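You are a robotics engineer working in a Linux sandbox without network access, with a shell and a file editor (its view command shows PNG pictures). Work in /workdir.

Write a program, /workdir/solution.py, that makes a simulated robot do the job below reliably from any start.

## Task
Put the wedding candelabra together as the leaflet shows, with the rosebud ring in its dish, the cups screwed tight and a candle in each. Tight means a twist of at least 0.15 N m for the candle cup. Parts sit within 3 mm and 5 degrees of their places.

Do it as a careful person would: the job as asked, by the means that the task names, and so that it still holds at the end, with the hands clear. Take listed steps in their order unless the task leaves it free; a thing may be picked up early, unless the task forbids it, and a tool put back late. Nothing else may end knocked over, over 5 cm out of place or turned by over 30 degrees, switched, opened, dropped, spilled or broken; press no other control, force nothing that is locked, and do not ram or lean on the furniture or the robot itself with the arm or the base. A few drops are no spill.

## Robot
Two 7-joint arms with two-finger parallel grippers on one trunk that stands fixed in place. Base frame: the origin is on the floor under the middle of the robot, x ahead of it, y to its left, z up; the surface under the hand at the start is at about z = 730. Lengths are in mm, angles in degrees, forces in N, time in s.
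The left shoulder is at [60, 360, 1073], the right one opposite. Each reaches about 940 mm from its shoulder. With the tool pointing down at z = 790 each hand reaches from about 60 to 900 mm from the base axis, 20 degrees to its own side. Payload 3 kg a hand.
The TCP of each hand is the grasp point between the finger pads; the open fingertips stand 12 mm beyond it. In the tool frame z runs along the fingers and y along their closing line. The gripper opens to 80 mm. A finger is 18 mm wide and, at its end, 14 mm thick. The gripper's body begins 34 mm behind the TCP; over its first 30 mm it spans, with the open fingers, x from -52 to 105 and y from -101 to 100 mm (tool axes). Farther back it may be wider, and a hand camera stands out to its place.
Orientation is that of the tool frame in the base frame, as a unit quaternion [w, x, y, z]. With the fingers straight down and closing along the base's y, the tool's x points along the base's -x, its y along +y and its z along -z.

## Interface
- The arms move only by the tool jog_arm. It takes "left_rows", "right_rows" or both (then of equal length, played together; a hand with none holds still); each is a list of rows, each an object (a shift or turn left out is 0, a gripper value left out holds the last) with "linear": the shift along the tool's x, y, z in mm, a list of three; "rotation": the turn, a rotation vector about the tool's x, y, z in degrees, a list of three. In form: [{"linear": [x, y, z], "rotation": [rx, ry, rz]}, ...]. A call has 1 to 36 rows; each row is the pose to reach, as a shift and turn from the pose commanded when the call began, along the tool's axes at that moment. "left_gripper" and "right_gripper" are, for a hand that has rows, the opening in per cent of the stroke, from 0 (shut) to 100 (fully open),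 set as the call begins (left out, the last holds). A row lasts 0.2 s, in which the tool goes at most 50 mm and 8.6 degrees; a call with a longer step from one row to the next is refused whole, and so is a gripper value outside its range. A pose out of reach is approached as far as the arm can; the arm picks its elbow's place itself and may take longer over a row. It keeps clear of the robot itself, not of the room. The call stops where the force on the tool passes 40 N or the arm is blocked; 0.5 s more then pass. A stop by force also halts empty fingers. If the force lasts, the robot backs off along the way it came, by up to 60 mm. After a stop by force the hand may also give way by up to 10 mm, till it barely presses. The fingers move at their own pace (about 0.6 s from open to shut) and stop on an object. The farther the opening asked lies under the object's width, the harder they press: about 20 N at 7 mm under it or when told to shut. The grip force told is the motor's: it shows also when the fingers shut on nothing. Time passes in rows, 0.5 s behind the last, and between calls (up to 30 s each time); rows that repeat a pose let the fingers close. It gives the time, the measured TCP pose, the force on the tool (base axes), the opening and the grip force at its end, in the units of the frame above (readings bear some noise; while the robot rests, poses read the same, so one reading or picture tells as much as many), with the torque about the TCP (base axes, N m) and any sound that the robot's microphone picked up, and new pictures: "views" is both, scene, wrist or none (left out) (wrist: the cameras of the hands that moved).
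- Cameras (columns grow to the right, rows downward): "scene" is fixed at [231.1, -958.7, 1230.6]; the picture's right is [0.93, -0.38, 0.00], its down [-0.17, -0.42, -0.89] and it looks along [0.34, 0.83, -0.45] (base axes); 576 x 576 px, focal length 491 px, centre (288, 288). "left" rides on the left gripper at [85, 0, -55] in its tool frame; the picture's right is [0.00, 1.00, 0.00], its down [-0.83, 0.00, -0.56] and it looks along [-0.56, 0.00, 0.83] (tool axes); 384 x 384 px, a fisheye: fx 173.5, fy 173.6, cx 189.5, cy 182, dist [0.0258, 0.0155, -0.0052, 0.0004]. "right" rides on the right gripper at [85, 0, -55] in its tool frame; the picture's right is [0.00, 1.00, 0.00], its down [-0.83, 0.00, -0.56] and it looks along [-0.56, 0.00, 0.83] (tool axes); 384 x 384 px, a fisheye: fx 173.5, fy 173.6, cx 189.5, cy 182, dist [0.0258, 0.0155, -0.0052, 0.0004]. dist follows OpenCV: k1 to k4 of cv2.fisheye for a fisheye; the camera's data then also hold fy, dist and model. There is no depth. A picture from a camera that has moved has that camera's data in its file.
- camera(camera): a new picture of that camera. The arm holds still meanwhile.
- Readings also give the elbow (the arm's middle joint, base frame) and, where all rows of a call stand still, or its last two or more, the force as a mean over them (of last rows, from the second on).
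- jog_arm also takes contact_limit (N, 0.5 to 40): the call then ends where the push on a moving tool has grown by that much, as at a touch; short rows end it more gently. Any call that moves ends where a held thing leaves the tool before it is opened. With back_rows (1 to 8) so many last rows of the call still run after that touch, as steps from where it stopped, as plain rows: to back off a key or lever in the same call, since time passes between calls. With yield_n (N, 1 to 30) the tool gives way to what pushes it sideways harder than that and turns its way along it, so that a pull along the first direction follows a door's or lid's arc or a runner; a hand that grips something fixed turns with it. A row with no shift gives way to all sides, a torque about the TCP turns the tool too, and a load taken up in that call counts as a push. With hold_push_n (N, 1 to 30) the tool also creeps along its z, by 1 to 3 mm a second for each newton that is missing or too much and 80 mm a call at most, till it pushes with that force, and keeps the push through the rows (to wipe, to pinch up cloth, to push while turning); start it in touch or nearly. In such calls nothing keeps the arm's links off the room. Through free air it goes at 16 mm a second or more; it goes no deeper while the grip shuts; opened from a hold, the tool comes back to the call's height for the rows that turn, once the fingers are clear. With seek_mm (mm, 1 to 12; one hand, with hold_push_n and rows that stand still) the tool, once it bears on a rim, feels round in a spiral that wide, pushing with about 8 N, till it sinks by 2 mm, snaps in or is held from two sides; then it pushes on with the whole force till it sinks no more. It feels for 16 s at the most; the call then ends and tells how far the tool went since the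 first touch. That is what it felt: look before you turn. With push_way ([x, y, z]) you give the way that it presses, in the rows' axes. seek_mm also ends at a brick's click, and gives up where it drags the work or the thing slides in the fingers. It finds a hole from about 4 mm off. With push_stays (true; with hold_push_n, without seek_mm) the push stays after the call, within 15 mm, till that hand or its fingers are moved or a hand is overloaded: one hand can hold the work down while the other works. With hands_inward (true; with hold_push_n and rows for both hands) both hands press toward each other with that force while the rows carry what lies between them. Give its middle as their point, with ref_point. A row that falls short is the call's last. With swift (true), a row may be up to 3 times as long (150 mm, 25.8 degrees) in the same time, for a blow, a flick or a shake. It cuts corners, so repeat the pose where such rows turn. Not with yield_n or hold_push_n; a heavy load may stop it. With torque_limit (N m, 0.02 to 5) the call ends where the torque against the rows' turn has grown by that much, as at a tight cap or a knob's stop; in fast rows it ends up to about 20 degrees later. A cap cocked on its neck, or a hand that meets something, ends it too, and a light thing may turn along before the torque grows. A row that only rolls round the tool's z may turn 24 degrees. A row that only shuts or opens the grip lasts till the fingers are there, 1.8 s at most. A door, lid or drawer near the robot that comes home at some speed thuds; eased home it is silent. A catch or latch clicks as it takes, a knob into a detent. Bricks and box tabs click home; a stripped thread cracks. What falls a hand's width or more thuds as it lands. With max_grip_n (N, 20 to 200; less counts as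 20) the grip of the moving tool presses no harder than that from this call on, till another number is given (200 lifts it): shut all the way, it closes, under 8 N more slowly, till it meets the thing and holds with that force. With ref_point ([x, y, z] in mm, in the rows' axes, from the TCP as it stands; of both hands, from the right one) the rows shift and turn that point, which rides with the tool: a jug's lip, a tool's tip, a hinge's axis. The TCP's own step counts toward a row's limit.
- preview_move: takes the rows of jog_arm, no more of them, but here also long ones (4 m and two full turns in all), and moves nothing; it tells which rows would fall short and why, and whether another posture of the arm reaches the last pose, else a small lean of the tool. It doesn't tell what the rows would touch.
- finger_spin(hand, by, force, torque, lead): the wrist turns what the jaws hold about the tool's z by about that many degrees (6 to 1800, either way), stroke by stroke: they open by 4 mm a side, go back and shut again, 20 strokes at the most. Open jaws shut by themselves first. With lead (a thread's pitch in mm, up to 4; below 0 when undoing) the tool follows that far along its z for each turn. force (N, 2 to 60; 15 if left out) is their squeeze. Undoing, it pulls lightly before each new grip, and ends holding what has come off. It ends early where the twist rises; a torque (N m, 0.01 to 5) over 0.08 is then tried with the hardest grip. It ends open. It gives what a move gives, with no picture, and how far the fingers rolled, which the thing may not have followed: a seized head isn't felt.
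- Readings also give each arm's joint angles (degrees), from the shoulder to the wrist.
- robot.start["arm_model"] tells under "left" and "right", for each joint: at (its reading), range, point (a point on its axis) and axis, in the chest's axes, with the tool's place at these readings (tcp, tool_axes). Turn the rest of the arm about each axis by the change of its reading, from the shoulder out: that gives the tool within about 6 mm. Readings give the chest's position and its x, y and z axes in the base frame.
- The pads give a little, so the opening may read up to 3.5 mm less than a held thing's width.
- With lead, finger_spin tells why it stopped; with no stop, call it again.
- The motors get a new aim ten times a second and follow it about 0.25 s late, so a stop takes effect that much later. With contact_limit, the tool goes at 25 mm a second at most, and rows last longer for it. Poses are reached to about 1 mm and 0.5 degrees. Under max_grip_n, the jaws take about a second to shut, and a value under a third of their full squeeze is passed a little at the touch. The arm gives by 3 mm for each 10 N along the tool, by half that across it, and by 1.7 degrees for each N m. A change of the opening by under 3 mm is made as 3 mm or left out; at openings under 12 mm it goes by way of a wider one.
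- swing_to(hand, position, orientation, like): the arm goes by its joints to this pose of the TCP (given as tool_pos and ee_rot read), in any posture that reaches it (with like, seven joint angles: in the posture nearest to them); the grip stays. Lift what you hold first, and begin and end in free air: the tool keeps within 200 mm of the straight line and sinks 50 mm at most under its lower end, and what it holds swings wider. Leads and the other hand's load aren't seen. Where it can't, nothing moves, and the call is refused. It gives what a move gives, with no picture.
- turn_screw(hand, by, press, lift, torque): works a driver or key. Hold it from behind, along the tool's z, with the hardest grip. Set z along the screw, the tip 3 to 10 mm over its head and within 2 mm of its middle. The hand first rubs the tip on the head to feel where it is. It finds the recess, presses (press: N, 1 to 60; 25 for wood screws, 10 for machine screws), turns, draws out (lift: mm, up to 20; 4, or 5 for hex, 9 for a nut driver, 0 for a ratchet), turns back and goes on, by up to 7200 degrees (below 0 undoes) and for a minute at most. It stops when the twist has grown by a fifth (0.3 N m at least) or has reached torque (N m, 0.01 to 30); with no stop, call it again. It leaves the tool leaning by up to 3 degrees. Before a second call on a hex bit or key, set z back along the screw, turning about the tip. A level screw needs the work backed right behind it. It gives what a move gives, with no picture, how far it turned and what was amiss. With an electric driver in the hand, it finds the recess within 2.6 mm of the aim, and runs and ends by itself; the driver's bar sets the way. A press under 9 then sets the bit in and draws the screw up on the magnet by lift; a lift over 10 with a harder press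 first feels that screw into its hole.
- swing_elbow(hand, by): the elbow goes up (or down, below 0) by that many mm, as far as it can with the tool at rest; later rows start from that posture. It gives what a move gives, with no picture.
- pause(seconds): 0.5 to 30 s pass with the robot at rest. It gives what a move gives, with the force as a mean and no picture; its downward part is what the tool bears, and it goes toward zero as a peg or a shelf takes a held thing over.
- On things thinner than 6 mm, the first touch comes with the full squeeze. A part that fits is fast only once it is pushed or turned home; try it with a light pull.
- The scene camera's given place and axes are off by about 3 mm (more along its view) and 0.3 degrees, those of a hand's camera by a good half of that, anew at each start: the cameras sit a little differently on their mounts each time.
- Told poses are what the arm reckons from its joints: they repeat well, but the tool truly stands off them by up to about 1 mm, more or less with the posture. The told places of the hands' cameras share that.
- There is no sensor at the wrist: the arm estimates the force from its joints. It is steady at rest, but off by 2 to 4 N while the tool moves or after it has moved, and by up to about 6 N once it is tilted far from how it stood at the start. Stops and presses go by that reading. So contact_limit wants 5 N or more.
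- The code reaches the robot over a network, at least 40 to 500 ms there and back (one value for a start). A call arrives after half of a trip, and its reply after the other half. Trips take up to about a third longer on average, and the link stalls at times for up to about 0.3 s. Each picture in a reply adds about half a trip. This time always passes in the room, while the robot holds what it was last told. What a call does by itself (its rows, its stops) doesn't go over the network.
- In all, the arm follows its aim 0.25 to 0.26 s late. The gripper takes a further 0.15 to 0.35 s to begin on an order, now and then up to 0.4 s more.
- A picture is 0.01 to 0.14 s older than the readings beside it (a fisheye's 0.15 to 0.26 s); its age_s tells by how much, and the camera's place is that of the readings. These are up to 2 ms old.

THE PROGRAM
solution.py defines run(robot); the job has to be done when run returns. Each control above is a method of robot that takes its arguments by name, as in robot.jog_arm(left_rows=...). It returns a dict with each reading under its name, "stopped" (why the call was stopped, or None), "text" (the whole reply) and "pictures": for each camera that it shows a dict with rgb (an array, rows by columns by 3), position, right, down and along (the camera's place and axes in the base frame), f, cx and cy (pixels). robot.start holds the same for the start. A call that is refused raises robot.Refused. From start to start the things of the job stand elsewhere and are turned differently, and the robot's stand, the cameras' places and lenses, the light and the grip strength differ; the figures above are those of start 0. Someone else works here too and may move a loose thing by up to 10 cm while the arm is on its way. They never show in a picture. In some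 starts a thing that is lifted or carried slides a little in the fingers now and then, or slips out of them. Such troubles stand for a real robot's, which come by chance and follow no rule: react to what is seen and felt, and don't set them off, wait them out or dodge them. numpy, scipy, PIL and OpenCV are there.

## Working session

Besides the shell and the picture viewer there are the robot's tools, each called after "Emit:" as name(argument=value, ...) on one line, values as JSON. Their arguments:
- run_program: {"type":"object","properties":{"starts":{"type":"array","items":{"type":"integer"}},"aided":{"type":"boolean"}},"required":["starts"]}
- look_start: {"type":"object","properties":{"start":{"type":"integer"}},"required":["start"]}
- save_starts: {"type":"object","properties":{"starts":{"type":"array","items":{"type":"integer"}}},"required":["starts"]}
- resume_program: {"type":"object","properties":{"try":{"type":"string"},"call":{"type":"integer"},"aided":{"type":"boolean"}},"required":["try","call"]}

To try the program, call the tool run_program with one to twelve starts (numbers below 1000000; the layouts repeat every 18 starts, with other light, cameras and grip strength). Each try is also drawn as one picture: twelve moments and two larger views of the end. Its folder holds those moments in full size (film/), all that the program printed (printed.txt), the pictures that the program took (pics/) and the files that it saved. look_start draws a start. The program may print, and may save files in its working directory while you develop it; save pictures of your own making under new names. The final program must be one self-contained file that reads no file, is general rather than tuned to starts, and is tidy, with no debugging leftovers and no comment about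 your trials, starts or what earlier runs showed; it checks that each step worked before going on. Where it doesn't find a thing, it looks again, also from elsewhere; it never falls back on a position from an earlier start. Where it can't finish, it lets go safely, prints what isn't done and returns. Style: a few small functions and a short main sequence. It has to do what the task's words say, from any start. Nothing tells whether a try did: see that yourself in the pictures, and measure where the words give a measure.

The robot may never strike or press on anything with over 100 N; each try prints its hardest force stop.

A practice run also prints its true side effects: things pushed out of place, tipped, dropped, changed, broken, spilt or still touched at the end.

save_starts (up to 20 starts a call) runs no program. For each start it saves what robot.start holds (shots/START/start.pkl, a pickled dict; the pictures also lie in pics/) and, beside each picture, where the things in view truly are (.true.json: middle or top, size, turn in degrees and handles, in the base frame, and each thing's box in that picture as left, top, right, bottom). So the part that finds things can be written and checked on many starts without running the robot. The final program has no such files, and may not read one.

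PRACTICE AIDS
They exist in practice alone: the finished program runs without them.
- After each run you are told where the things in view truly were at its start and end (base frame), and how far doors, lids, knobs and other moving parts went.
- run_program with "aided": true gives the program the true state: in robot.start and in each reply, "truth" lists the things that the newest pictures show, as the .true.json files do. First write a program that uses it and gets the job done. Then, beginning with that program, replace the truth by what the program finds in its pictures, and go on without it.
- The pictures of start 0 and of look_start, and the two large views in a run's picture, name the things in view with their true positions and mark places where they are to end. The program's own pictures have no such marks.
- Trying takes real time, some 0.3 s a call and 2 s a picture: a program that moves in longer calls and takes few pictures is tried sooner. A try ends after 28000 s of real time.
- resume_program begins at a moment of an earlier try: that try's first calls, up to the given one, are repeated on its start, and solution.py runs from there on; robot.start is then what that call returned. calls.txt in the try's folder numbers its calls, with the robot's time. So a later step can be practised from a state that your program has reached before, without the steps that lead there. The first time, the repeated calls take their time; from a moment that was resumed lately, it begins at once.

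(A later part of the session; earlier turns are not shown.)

```bash
cd /workdir; ls runs/036_start131; ls runs/036_start131/pics | tail -30; cat runs/036_start131/printed.txt | tail -40
```

```text
calls.txt
film
film.png
pics
printed.txt
solution.py
651_right.json
651_right.png
655_right.json
655_right.png
665_right.json
665_right.png
679_right.json
679_right.png
684_right.json
684_right.png
688_right.json
688_right.png
698_right.json
698_right.png
712_right.json
712_right.png
715_right.json
715_right.png
719_right.json
719_right.png
729_right.json
729_right.png
744_right.json
744_right.png
749_right.json
749_right.png
754_right.json
754_right.png
760_right.json
760_right.png
Setback: the foot isn't where it was.
Setback: the right hand didn't get there: stopped in row 1 (right hand): the held thing left the tool; the commanded pose is now the measured one.
The candelabra is put together.
```

View /workdir/runs/036_start131/film.png

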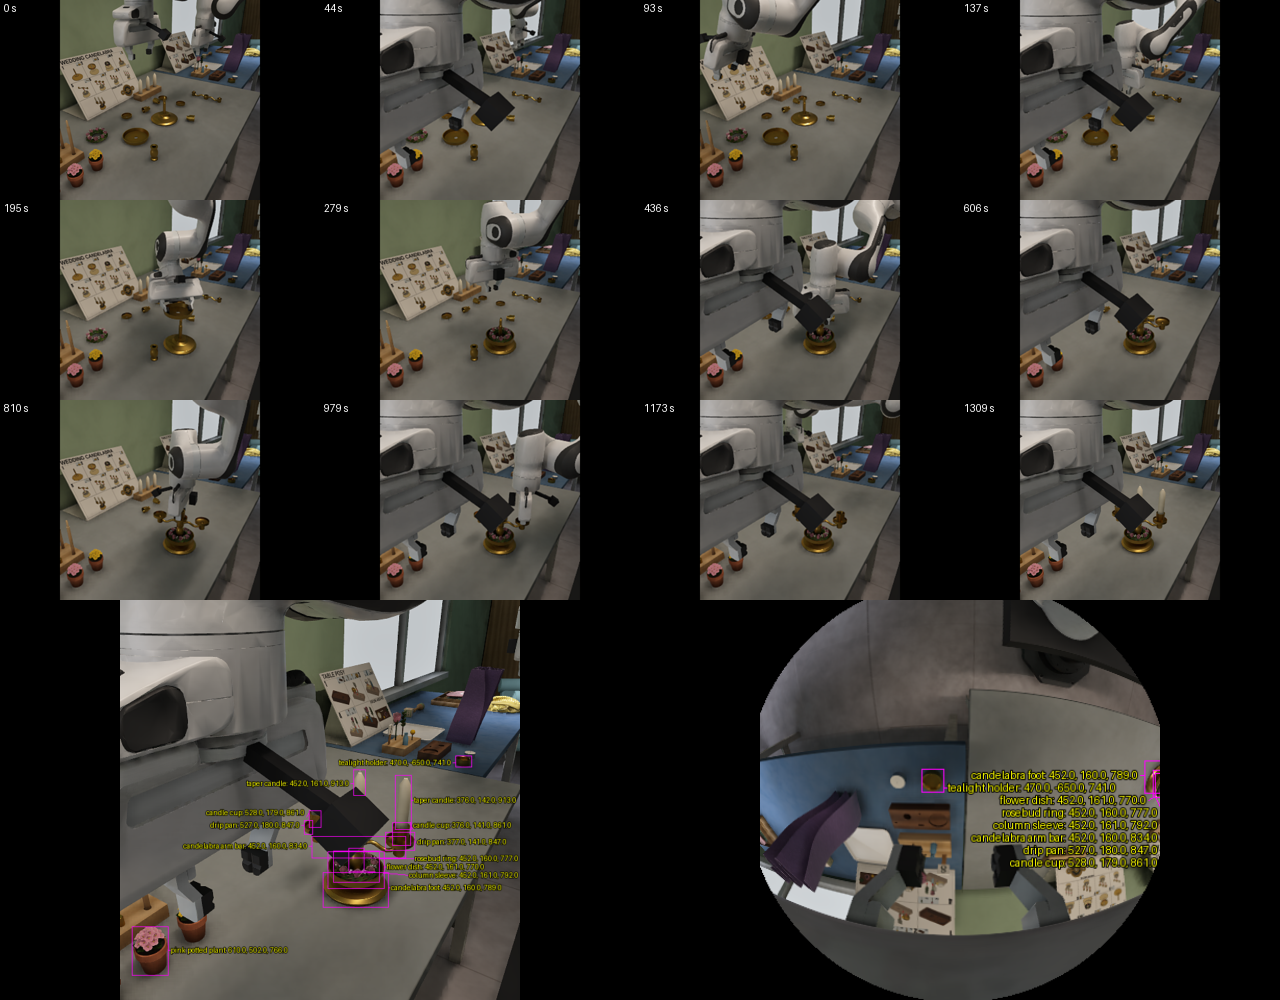

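```bash
cd /workdir; cat dev/sheet.py; python3 dev/sheet.py runs/036_start131 679 760; tail -60 runs/036_start131/calls.txt | cut -c1-200
```

```text
import sys,glob,cv2,numpy as np,os,json
d=sys.argv[1]; a,b=int(sys.argv[2]),int(sys.argv[3]); k=float(sys.argv[4]) if len(sys.argv)>4 else 1.2
ims=[]
for f in sorted(glob.glob(d+'/pics/*.png'),key=lambda f:int(os.path.basename(f).split('_')[0])):
    n=int(os.path.basename(f).split('_')[0])
    if a<=n<=b and 'scene' not in f:
        im=cv2.resize(cv2.imread(f)[:300],None,fx=k,fy=k); j=json.load(open(f[:-3]+'json'))
        cv2.putText(im,os.path.basename(f)[:-4]+' '+str([round(x) for x in j['position']]),(5,16),0,.5,(0,0,255),2); ims.append(im)
c=int(1850/ims[0].shape[1])
while len(ims)%c: ims.append(ims[0]*0)
cv2.imwrite('/workdir/tmp/a.png',np.vstack([np.hstack(ims[i:i+c]) for i in range(0,len(ims),c)]))
647 1229.3 s jog_arm
648 1230.4 s jog_arm
649 1235.8 s jog_arm
650 1237.6 s jog_arm
651 1239.0 s jog_arm
652 1240.5 s jog_arm
653 1240.6 s preview_move
654 1241.8 s jog_arm
655 1243.1 s jog_arm
656 1243.2 s camera
657 1243.5 s preview_move
658 1246.8 s jog_arm
659 1246.9 s camera
660 1247.1 s preview_move
661 1248.5 s jog_arm
662 1249.6 s jog_arm
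663 1249.7 s camera
664 1250.9 s jog_arm
665 1253.7 s jog_arm
666 1255.2 s jog_arm
667 1257.6 s jog_arm
668 1257.7 s preview_move
669 1258.9 s jog_arm
670 1261.2 s jog_arm
671 1266.0 s jog_arm
672 1267.3 s jog_arm
673 1267.4 s camera
674 1267.6 s preview_move
675 1269.0 s jog_arm
676 1270.7 s jog_arm
677 1273.1 s jog_arm
678 1274.4 s jog_arm
679 1275.6 s jog_arm
680 1281.0 s jog_arm
681 1283.4 s jog_arm
682 1285.0 s jog_arm
683 1286.5 s jog_arm
684 1286.6 s preview_move
685 1287.8 s jog_arm
686 1290.1 s jog_arm
687 1291.3 s jog_arm
688 1291.4 s camera
689 1291.6 s preview_move
690 1292.7 s jog_arm
691 1293.9 s jog_arm
692 1295.0 s jog_arm
693 1295.1 s camera
694 1295.3 s preview_move
695 1296.5 s jog_arm
696 1297.6 s jog_arm
697 1298.8 s jog_arm
698 1298.8 s camera
699 1299.0 s preview_move
700 1300.2 s jog_arm
701 1301.4 s jog_arm
702 1302.5 s jog_arm
703 1302.6 s camera
704 1302.8 s preview_move
705 1304.0 s jog_arm
706 1308.5 s jog_arm
```

View /workdir/tmp/a.png

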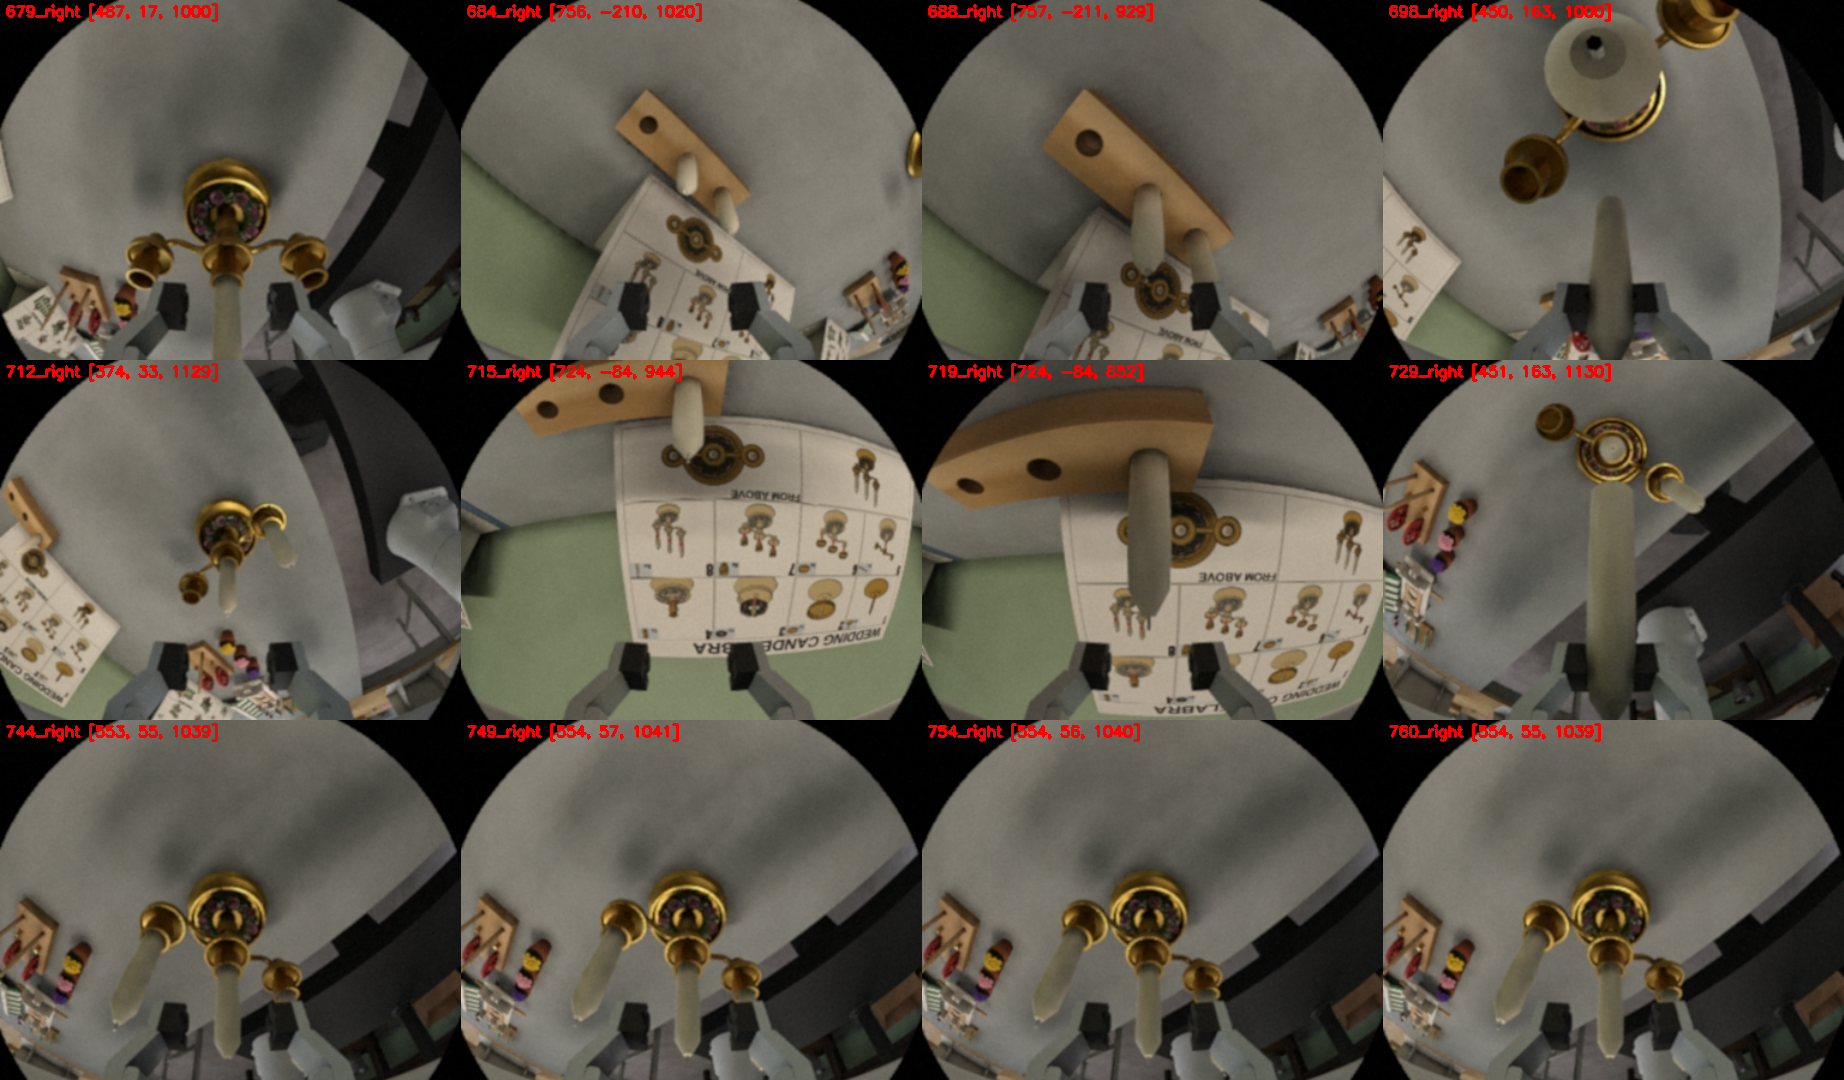

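View /workdir/runs/036_start134/film.png

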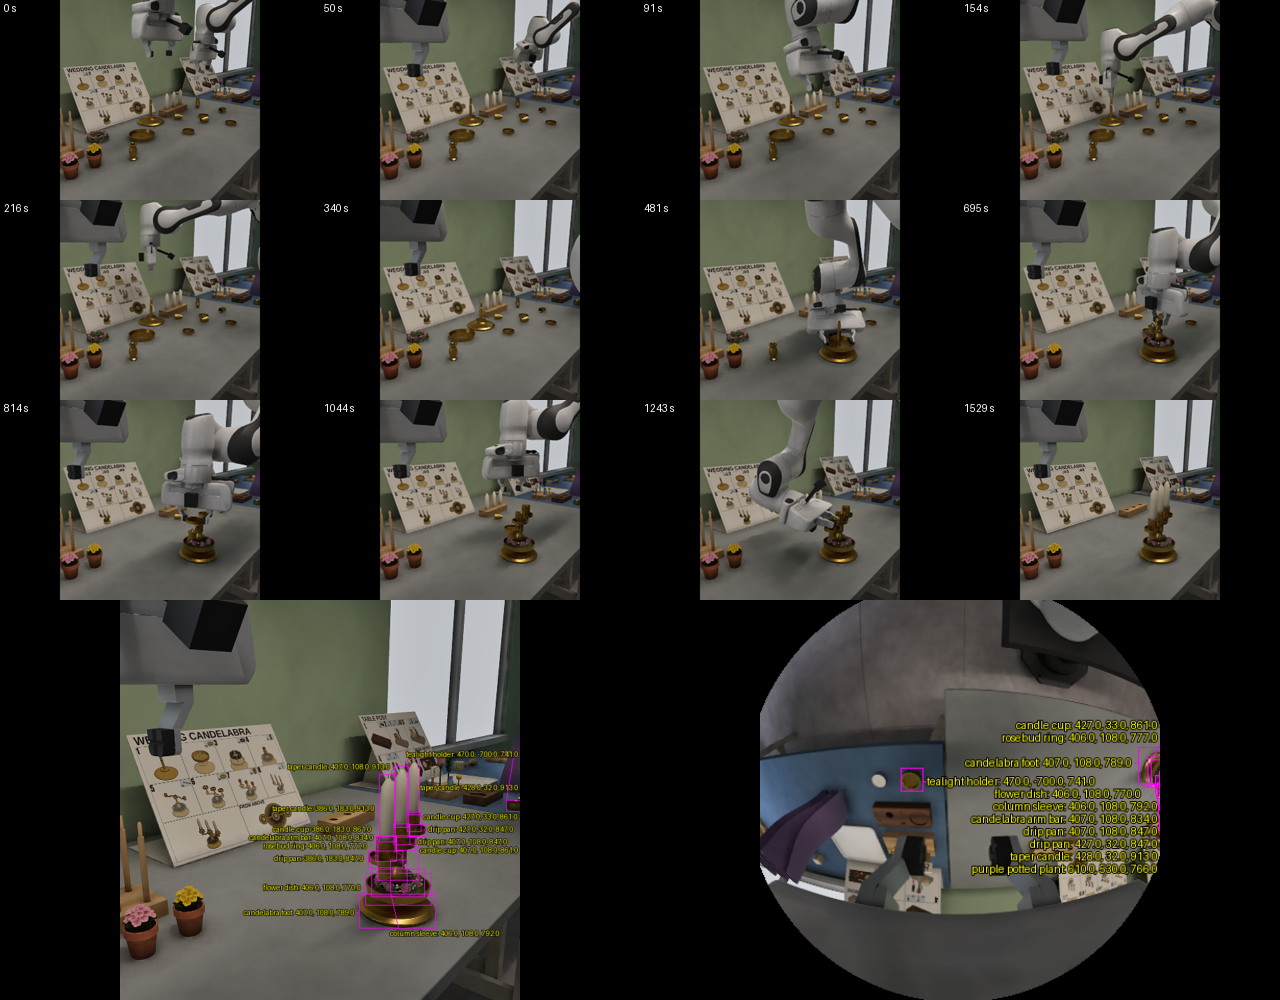

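```bash
cd /workdir; cmp solution.py runs/036_start131/solution.py && echo same; wc -l solution.py; grep -nEi "open\(|truth|pickle|imwrite|debug|trial|start [0-9]|TODO|np\.save|np\.load" solution.py; for d in runs/036_start*; do echo "== $d"; cut -c1-150 $d/printed.txt; done
```

```text
same
1365 solution.py
== runs/036_start124
The candelabra is put together.
== runs/036_start125
Setback: the right hand didn't get there: stopped in row 4 (right hand): the held thing left the tool; the commanded pose is now the measured one.
The candelabra is put together.
== runs/036_start126
Setback: the cup isn't where it was.
Setback: the cup isn't where it was.
The candelabra is put together.
== runs/036_start127
Setback: the cup isn't where it was.
Setback: the cup didn't come up: stopped in row 5 (right hand): the held thing left the tool; the commanded pose is now the measured one.
Setback: the right hand didn't get there: stopped in row 3 (right hand): the held thing left the tool; the commanded pose is now the measured one.
The candelabra is put together.
== runs/036_start128
Setback: the right hand didn't get there: stopped in row 4 (right hand): the held thing left the tool; the commanded pose is now the measured one.
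Setback: the bar didn't come up: stopped in row 6 (right hand): the held thing left the tool; the commanded pose is now the measured one.
The candelabra is put together.
== runs/036_start129
The candelabra is put together.
== runs/036_start130
Setback: the right hand has no clear way.
The candelabra is put together.
== runs/036_start131
Setback: the foot isn't where it was.
Setback: the right hand didn't get there: stopped in row 1 (right hand): the held thing left the tool; the commanded pose is now the measured one.
The candelabra is put together.
== runs/036_start132
The candelabra is put together.
== runs/036_start133
Setback: the ring isn't where it was.
Setback: the bar didn't come up: stopped in row 5 (right hand): the held thing left the tool; the commanded pose is now the measured one.
Setback: the pan didn't come up: stopped in row 5 (left hand): the held thing left the tool; the commanded pose is now the measured one.
Setback: the left hand didn't get there: stopped in row 4 (left hand): the held thing left the tool; the commanded pose is now the measured one.
Setback: the cup isn't where it was.
The candelabra is put together.
== runs/036_start134
Setback: the foot didn't come up: stopped in row 6 (right hand): the held thing left the tool; the commanded pose is now the measured one.
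Setback: the foot didn't come up: stopped in row 6 (right hand): the held thing left the tool; the commanded pose is now the measured one.
Setback: the foot isn't where it was.
Setback: the foot didn't come up: stopped in row 6 (right hand): the held thing left the tool; the commanded pose is now the measured one.
Setback: the foot didn't come up: stopped in row 6 (right hand): the held thing left the tool; the commanded pose is now the measured one.
The candelabra is put together.
== runs/036_start135
The candelabra is put together.
```

```bash
cd /workdir; cat src/g_job.py
```

```text
# ---------------------------------------------------------------- the work

class Job:
    def __init__(self, robot):
        self.robot, self.arms = robot, [Arm(robot, side) for side in ("left", "right")]
        self.table = Table([], [], np.zeros(GRID, np.float32))
        self.held = None

    @property
    def base(self):
        """The foot's pose; once the bar is on, its x axis runs along the bar."""
        return self.table.mounted[0].pose

    @property
    def arm_at_work(self):
        return max(self.arms, key=lambda arm: apart(arm.pose, arm.home))

    # moving

    def body(self, arm, opening):
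        load = SHAPES[self.held.thing.kind] if self.held and self.held.arm is arm else []
        return np.vstack([HAND, *fingers(opening), *(carried(inv(self.held.grip), piece) for piece in load)])

    def travel(self, arm, goal, opening=None):
        for legs in routes(arm, goal, self.table.airspace(), self.body(arm, max(arm.width, opening or 0))):
            if not legs or arm.can_follow(sum(legs, [])):
                if not all(arm.jog(leg, opening) for leg in legs):
                    raise Mishap(f"the {arm.side} hand didn't get there: {arm.stopped}")
                return
        arm.failed.append(goal)
        raise Mishap(f"the {arm.side} hand has no clear way")

    def park(self, arm):
        if not arm.is_at(arm.home, 10):
            self.travel(arm, arm.home)
        if arm.is_twisted():
            arm.swing(arm.home)

    def ready(self, arm):
        """Gets the other arm out of the way, and this one into an easy posture."""
        for each in self.arms:
            if each is not arm or each.is_twisted():
                self.park(each)

    # looking

    def survey(self, sway=0.0):
        """Looks over the whole table with both hands."""
        views = []
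        for arm in self.arms:
            self.park(self.arms[arm is self.arms[0]])
            self.park(arm)
            lanes, seen = (320, 90) if arm.sign > 0 else (-520, -320, -100), []
            for x, yaw, pitch, ys in ((400, 0, 20, lanes), (600, 0, 10, lanes[::-1]), (790, -160, 20, lanes)):
                for y in ys:
                    eyes = [shift(x - abs(sway) * (x > 400), y + sway, z) for z in (1050, 1120)]
                    poses = [eye @ down(yaw * arm.sign, pitch) @ shift(-CAMERA) for eye in eyes]
                    for pose in [p for p in poses if effort(arm, p, 80, self.table.skyline()) < 20][:1]:
                        self.travel(arm, pose, 80)
                        seen.append(arm.look())
            arm.lens_error = arm.lens_error + lens_error(seen)
            views += [View(view.lens, arm.lens_error, view.tool, view.opening) for view in seen]
        self.table.review(views)
        self.table.map_others(views)

    def held_part(self):
        return Thing(self.held.thing.kind, self.held.arm.pose @ inv(self.held.grip))

    def sight_base(self, arm, yaws, aside, pitch=0.0):
        """Finds where the candelabra stands now, from the first of these yaws that suits the arm; where that
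        fails, from higher up. Gives the view, and how the candelabra has moved."""
        skyline, body = self.table.skyline(), self.body(arm, arm.width)
        for heights in ((215, 255, 345), (345, 300)):
            poses = (raised(shift(self.base[:3, 3]), height) @ turn(yaw * Z) @ shift(aside * X) @ down(0, pitch)
                     for yaw in yaws for height in heights)
            pose = next((p for p in poses if skyline.room(carried(p, body)) > 12
                         and effort(arm, p, arm.width, skyline) < 12), None)
            if pose is not None:
                self.travel(arm, pose)
                view = arm.look()
                motion = self.table.follow_mounted(view.past(self.held_part()) if self.held else view)
                if motion is not None:
                    return view, motion
        raise Mishap("the candelabra isn't to be seen")

    def sight_from_above(self, arm, tool):
        """Looks down on the candelabra, past what the hand holds, with the hand turned much like this tool."""
        yaw, pitch = arm.coded(tool, 0)[[3, 5]]
        yaws = yaw + np.array(sorted(wrapped(np.array(ROUND)), key=abs))
        aside = 180 if self.held and self.held.hold.squeeze else 85
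        return self.sight_base(arm, yaws, aside, pitch if self.held and 0 < pitch < 55 else 0)

    def sight_from_aside(self, far_side=False):
        """Looks at the candelabra aslant, across its bar."""
        arm = self.arm_at_work
        yaws = [bearing(self.base[:3, 0]) + yaw for yaw in ROUND if 40 < yaw % 180 < 140]
        yaws.sort(key=lambda yaw: abs(wrapped(yaw - arm.coded(arm.pose, 0)[3])), reverse=far_side)
        return self.sight_base(arm, yaws, -65)[0]

    def sight_ring(self):
        """How far the ring lies off the column, as seen from two sides."""
        return np.mean([ring_offset(self.sight_from_aside(far_side), self.base) for far_side in (False, True)], axis=0)

    def sight_slide(self, view):
        """Finds whether a part that is turned upright on its way has slid, the way that it hung when it was lifted."""
        plan = self.held
        mask = view.coloured("wax" if plan.thing.kind == "candle" else "warm")
        grips = [shift(slide * plan.thing.pose[2, :3]) @ plan.grip for slide in range(13)]
        covers = [view.cover(Thing(plan.thing.kind, plan.arm.pose @ inv(grip)).pieces()) & view.open for grip in grips]
        slide = np.argmax([np.count_nonzero(cover & mask) - np.count_nonzero(cover & ~mask) for cover in covers])
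        if slide >= 5:
            plan.grip = grips[slide]

    def approach(self, arm, thing, grip, opening):
        """Comes down over a thing, looking on the way; ends just above the grip and gives the thing as seen there."""
        self.ready(arm)
        views = []
        for height in [h for h in (140, 100) if arm.posture(raised(thing.pose @ grip, h)) is not None][:1] + [48]:
            self.travel(arm, raised(thing.pose @ grip, height), opening)
            views.append(arm.look())
            self.table.review(views[-1:])
            if thing not in self.table.loose:
                raise Mishap(f"the {thing.kind} isn't where it was")
        bearer = self.table.bearer(thing)
        motion, _ = match(views, bearer.pieces(), shift(bearer.middle()), (3, 3, 0.5, 0, 0, 4))
        seen = Thing(bearer.kind, motion @ bearer.pose)
        latest = refined(seen, views[-1:], (3, 3, 0.5, 0, 0, 4))
        if bearer is thing and (latest.score < 0.35 or gap(latest, seen) > 6):
            self.table.forget(thing)
            raise Mishap(f"the {thing.kind} isn't where it was")
        arm.move(raised(motion @ thing.pose @ grip, 45))
        return Thing(thing.kind, motion @ thing.pose)

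    # handling

    def take(self, plan):
        arm, hold = plan.arm, plan.hold
        thing = self.approach(arm, plan.thing, plan.grip, hold.loose)
        self.table.forget(plan.thing)
        reached = arm.move(thing.pose @ plan.grip, step=6, contact_limit=9)
        if not (reached and hold.widths[0] < arm.grip(hold.squeeze) < hold.widths[1]):
            arm.failed.append(arm.pose)
            arm.grip(hold.loose)
            arm.rise(50)
            raise Mishap(f"the {arm.side} hand got no proper hold of the {thing.kind}")
        offset = (thing.pose @ plan.grip - arm.pose)[:3, 3] @ arm.pose[:3, 1]
        thing.pose = shift(-offset * arm.pose[:3, 1]) @ thing.pose
        self.held = replace(plan, thing=thing, grip=inv(thing.pose) @ arm.pose)
        if not arm.move(raised(arm.pose, 55 if thing.kind == "candle" else 35), step=9):
            raise Mishap(f"the {thing.kind} didn't come up: {arm.stopped}")

    def let_go(self, rise):
        arm, hold, self.held = self.held.arm, self.held.hold, None
        arm.grip(hold.loose)
        arm.rise(rise)

    def set_down(self, goal, slack=np.inf):
        """Puts the held part down, at a pose on the table or in the rack, unless it stays higher than slack."""
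        plan = self.held
        self.travel(plan.arm, raised(goal @ plan.grip, 45))
        if plan.arm.touch(goal @ plan.grip, 5) > slack:
            raise Mishap(f"something is in the {plan.thing.kind}'s way")
        thing = Thing(plan.thing.kind, goal)
        self.table.loose.append(thing)
        self.let_go(50)
        return thing

    def drag(self, thing, arm, start, end):
        """Draws a thing out of a corner with a fingertip, and looks where it has got to."""
        seen = self.approach(arm, thing, inv(thing.pose) @ start, 80)
        self.table.forget(thing)
        arm.touch(shift(seen.middle() - thing.middle()) @ start)
        arm.rise(1.5)
        arm.move(end @ inv(start) @ arm.pose, step=6, contact_limit=9)
        arm.rise(50)
        self.survey()

    def fetch(self, kind, offset):
        """Takes a part of this kind in a grip that suits its seat, bringing it into the open first if need be."""
        for _ in range(6):
            things, seat = [t for t in self.table.loose if t.kind == kind], seat_of(kind, offset, self.base)
            if not things:
                raise Mishap(f"no {kind} is to be seen")
            plan = plan_for(self.table, self.arms, things, seat)
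            if plan.cost > 200:
                plan = min(plan, plan_clearing(self.table, self.arms, things[0], self.base), key=lambda p: p.cost)
            cost, *drag = plan_drag(self.table, self.arms, things[0]) if plan.cost > 200 else (np.inf,)
            if cost < plan.cost:
                self.drag(things[0], *drag)
            elif plan.cost < np.inf:
                self.take(plan)
                if norm((plan.goal - seat)[:3, 3]) < 1:
                    return self.held
                self.set_down(plan.goal)
            else:
                break
        raise Mishap(f"no hand can bring the {kind} to its place")

    @staticmethod
    def lower(arm, place, kind):
        """Lowers a part till it is seated, feeling round for the hole where it comes down on a rim instead.

        The stud's top is touched first where the part hides the foot, or sinks too little to tell otherwise."""
        lowest, highest = -5, SLACK.get(kind)
        if kind == "dish":
            if arm.touch(raised(place @ shift(10 * Y), STUD - SEATS[kind])) < lowest:
                return False
            arm.rise(5)
        elif highest is None:
            on_stud = min(arm.touch(place @ shift(7 * Y)), 16)
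            lowest, highest = on_stud - (STUD - SEATS[kind]) * np.array([1.7, 0.45])
            arm.rise(5)
        arm.touch(place)
        if kind == "candle":
            arm.peck(place, highest)
        if arm.over(place) > highest:
            arm.seek(5)
        elif kind in SLACK and arm.over(place) > 3:
            arm.seek(2)
        return lowest < arm.over(place) < highest

    def drop_ring(self, arm, place):
        """Lowers the ring to just over the dish, with the column between the fingers, and lets it slip off them."""
        goal = raised(place, 10)
        if arm.touch(goal, 0) > 8:
            arm.seek(4)
            if arm.over(goal) > 8:
                return False
            arm.move(goal @ shift((inv(goal) @ arm.pose)[1, 3] * Y))
        arm.grip(10)
        self.held.hold = replace(self.held.hold, loose=20)
        return True

    def seat(self, plan):
        """Brings the held part onto its seat and lets go, if it gets there."""
        arm, kind = plan.arm, plan.thing.kind
        view, motion = self.sight_from_above(arm, plan.goal @ plan.grip)
        if abs(plan.thing.pose[2, 2]) < 0.9:
            self.sight_slide(view)
        plan.goal = motion @ plan.goal
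        place, over = plan.goal @ plan.grip, TABLE + (STUD + 50 if kind == "candle" else STUD + 20) - plan.goal[2, 3]
        self.travel(arm, raised(place, over))
        if not (self.drop_ring(arm, place) if kind == "ring" else self.lower(arm, place, kind)):
            arm.rise(over - arm.over(place))
            return False
        self.let_go(max(50, over + 5))
        return True

    def set_on(self, kind, offset):
        if kind == "bar":
            self.feel_square()
        plan = self.fetch(kind, offset)
        if not (self.seat(plan) or self.seat(plan)):
            raise Mishap(f"the {kind} didn't go onto its seat")
        self.table.mounted.append(Thing(kind, plan.goal))
        return self.table.mounted[-1]

    def mount(self, kind, offset):
        """Sets a part on this seat, unless that has been done, and looks whether it is there."""
        seat = seat_of(kind, offset, self.base)
        there = [part for part in self.table.mounted if part.kind == kind and apart(part.pose, seat) < 20]
        part = there[0] if there else self.set_on(kind, offset)
        if not self.table.shows(self.sight_from_aside(), part):
            self.table.mounted.remove(part)
            raise Mishap(f"the {kind} isn't on its seat")

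    def come_over(self, pose, height, opening):
        """Brings a hand over a part of the candelabra, to grip straight down on it; gives the arm and that grip."""
        skyline = self.table.skyline(pose)
        options = [(arm, pose @ shift(height * Z) @ down(yaw)) for arm in self.arms for yaw in ROUND]
        arm, tool = min(options, key=lambda option: effort(*option, opening, skyline)
                        + abs(option[0].wrist_for(option[1]) + 45) / 30 + 3 * option[0].is_at(option[0].home, 10))
        self.ready(arm)
        tool = self.sight_from_above(arm, tool)[1] @ tool
        self.travel(arm, raised(tool, 40), opening)
        return arm, tool

    def stand_foot(self):
        """Stands the foot where there is room to build on it."""
        if not self.table.things("foot"):
            raise Mishap("no foot is to be seen")
        foot, = self.table.things("foot")
        spot = self.table.without(foot).free_spot()
        plan = best_plan(self.table, self.arms, [foot], turned("foot", spot))
        if apart(foot.pose, spot) > 25 and plan.cost < np.inf:
            self.take(plan)
            foot = self.set_down(plan.goal)
        self.table.loose.remove(foot)
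        self.table.mounted.append(foot)

    def push_ring(self, offset, depth):
        """Pushes the ring against its offset with the shut fingers, if a hand can get at it; aslant, under the bar."""
        skyline, options = self.table.skyline(), []
        for arm, swerve, pitch in itertools.product(self.arms, range(-75, 76, 15), (0, 70)):
            side = shift(self.base[:3, 3]) @ turn((bearing(offset) + swerve) * Z)
            tool = side @ shift(60, 0, 63.5) @ down(0, pitch)
            cost = effort(arm, tool, 0, skyline) + abs(swerve) + pitch + 20 * (arm is not self.arm_at_work)
            options.append((cost, arm, tool, -depth * side[:3, 0]))
        cost, arm, tool, push = min(options, key=lambda option: option[0])
        if cost == np.inf:
            return False
        self.ready(arm)
        tool = self.sight_from_above(arm, tool)[1] @ tool
        self.travel(arm, raised(tool, 37), 0)
        if arm.move(tool, step=3, contact_limit=7):
            arm.move(shift(push) @ tool, step=3, contact_limit=7)
        arm.move(raised(tool, 3), step=3)
        arm.rise(35)
        return True

    def centre_ring(self, tolerance):
        """Brings the ring to the middle of its dish, pushing farther each time that it stays off on the same side."""
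        before, offset, depth = Z, self.sight_ring(), 6
        for pushes in range(6):
            depth = min(depth + 1, 9) if angle(offset, before) < 60 else 6
            if norm(offset) < tolerance + 0.12 * pushes or not self.push_ring(offset, depth):
                break
            before, offset = offset, self.sight_ring()
        if norm(offset) > 3:
            raise Mishap("the ring lies off the middle of its dish")

    def feel_square(self):
        """Finds how the column's square is turned, from its width in three directions."""
        arm, tool = self.come_over(self.base, 104, 34)
        yaws, widths = [], []
        for roll in (-30, 0, 30):
            arm.move(raised(tool, 35 * (not yaws)) @ turn(roll * Z))
            arm.move(tool @ turn(roll * Z), step=6, contact_limit=9)
            widths.append(arm.grip(0))
            yaws.append(bearing(arm.pose[:3, 1]))
            arm.grip(24)
        arm.rise(45)
        turns = np.arange(0, 90, 0.25)
        slant = np.radians(np.array(yaws) - turns[:, None])
        misfit = widths - 9 * (np.abs(np.cos(slant)) + np.abs(np.sin(slant)))
        best = np.argmin(misfit.std(1))
        if misfit[best].std() > 0.15 or abs(misfit[best].mean()) > 0.6:
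            raise Mishap(f"the column's square reads {widths} mm")
        ways = [shift(self.base[:3, 3]) @ turn((turns[best] + quarter) * Z) for quarter in (0, 90)]
        self.table.mounted[0].pose = min(ways, key=lambda base: cup_trouble(self.table, self.arms, base))

    def tighten(self):
        """Screws down the cup that was set on last."""
        cup = self.table.mounted[-1]
        (arm, tool), rolled, tight = self.come_over(cup.pose, 27, 44), 0, False
        for _ in range(6):
            arm.move(raised(tool, -rolled / 360), step=6, contact_limit=9)
            reply = arm.note(self.robot.finger_spin(hand=arm.side, by=400, lead=1.0, torque=0.25))
            rolled += abs(reply.get("fingers rolled", 0))
            tight = "twist" in (arm.stopped or "")
            if tight:
                break
        arm.grip(44)
        arm.rise(45)
        if not tight:
            raise Mishap("the cup doesn't get tight")
        cup.pose = raised(cup.pose, -3.5)

    # setbacks and the end

    def empty_hands(self):
        """Puts what a hand still holds back where it lay or, failing that, in the open."""
        plan = self.held
        if plan and not plan.hold.widths[0] - 1 < plan.arm.grip(plan.hold.squeeze) < plan.hold.widths[1] + 1:
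            self.let_go(20)
        elif plan:
            plan.arm.failed.append(plan.goal @ plan.grip)
            try:
                self.set_down(plan.thing.pose, slack=15)
            except Mishap:
                underside = np.r_[plan.thing.middle()[:2], np.vstack(plan.thing.pieces())[:, 2].min()]
                self.set_down(self.table.free_spot() @ shift(-underside) @ plan.thing.pose)

    def persist(self, step):
        """Does a step, taking stock after each setback; tells whether it worked."""
        for attempt in range(7):
            try:
                if attempt:
                    self.empty_hands()
                    if attempt > 3 or any(self.table.lacks(kind) for kind in SHAPES):
                        self.survey(sway=(0, 60, -60)[attempt % 3])
                step()
                return True
            except (Mishap, self.robot.Refused) as mishap:
                print(f"Setback: {mishap}.")
        return False

    def withdraw(self):
        for action in (self.empty_hands, lambda: self.park(self.arms[0]), lambda: self.park(self.arms[1])):
            try:
                action()
            except (Mishap, self.robot.Refused) as mishap:
                print(f"Setback: {mishap}.")


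def run(robot):
    job = Job(robot)
    steps = [("look over the table", job.survey), ("stand the foot", job.stand_foot)]
    for kind, offset in STEPS:
        steps.append((f"set on the {kind}", partial(job.mount, kind, offset)))
        if kind == "ring":
            steps.append(("centre the ring", partial(job.centre_ring, 1.1)))
        if kind == "cup":
            steps.append(("screw the cup tight", job.tighten))
        if (kind, offset) == ("cup", ARM):     # the tightening may have jolted the ring
            steps.append(("check the ring", partial(job.centre_ring, 1.8)))
    steps += [("check a candle", partial(job.mount, kind, offset)) for kind, offset in STEPS if kind == "candle"]
    while steps and job.persist(steps[0][1]):
        steps.pop(0)
    job.withdraw()
    print("Not done: " + ", ".join(name for name, _ in steps) + "." if steps else "The candelabra is put together.")
```

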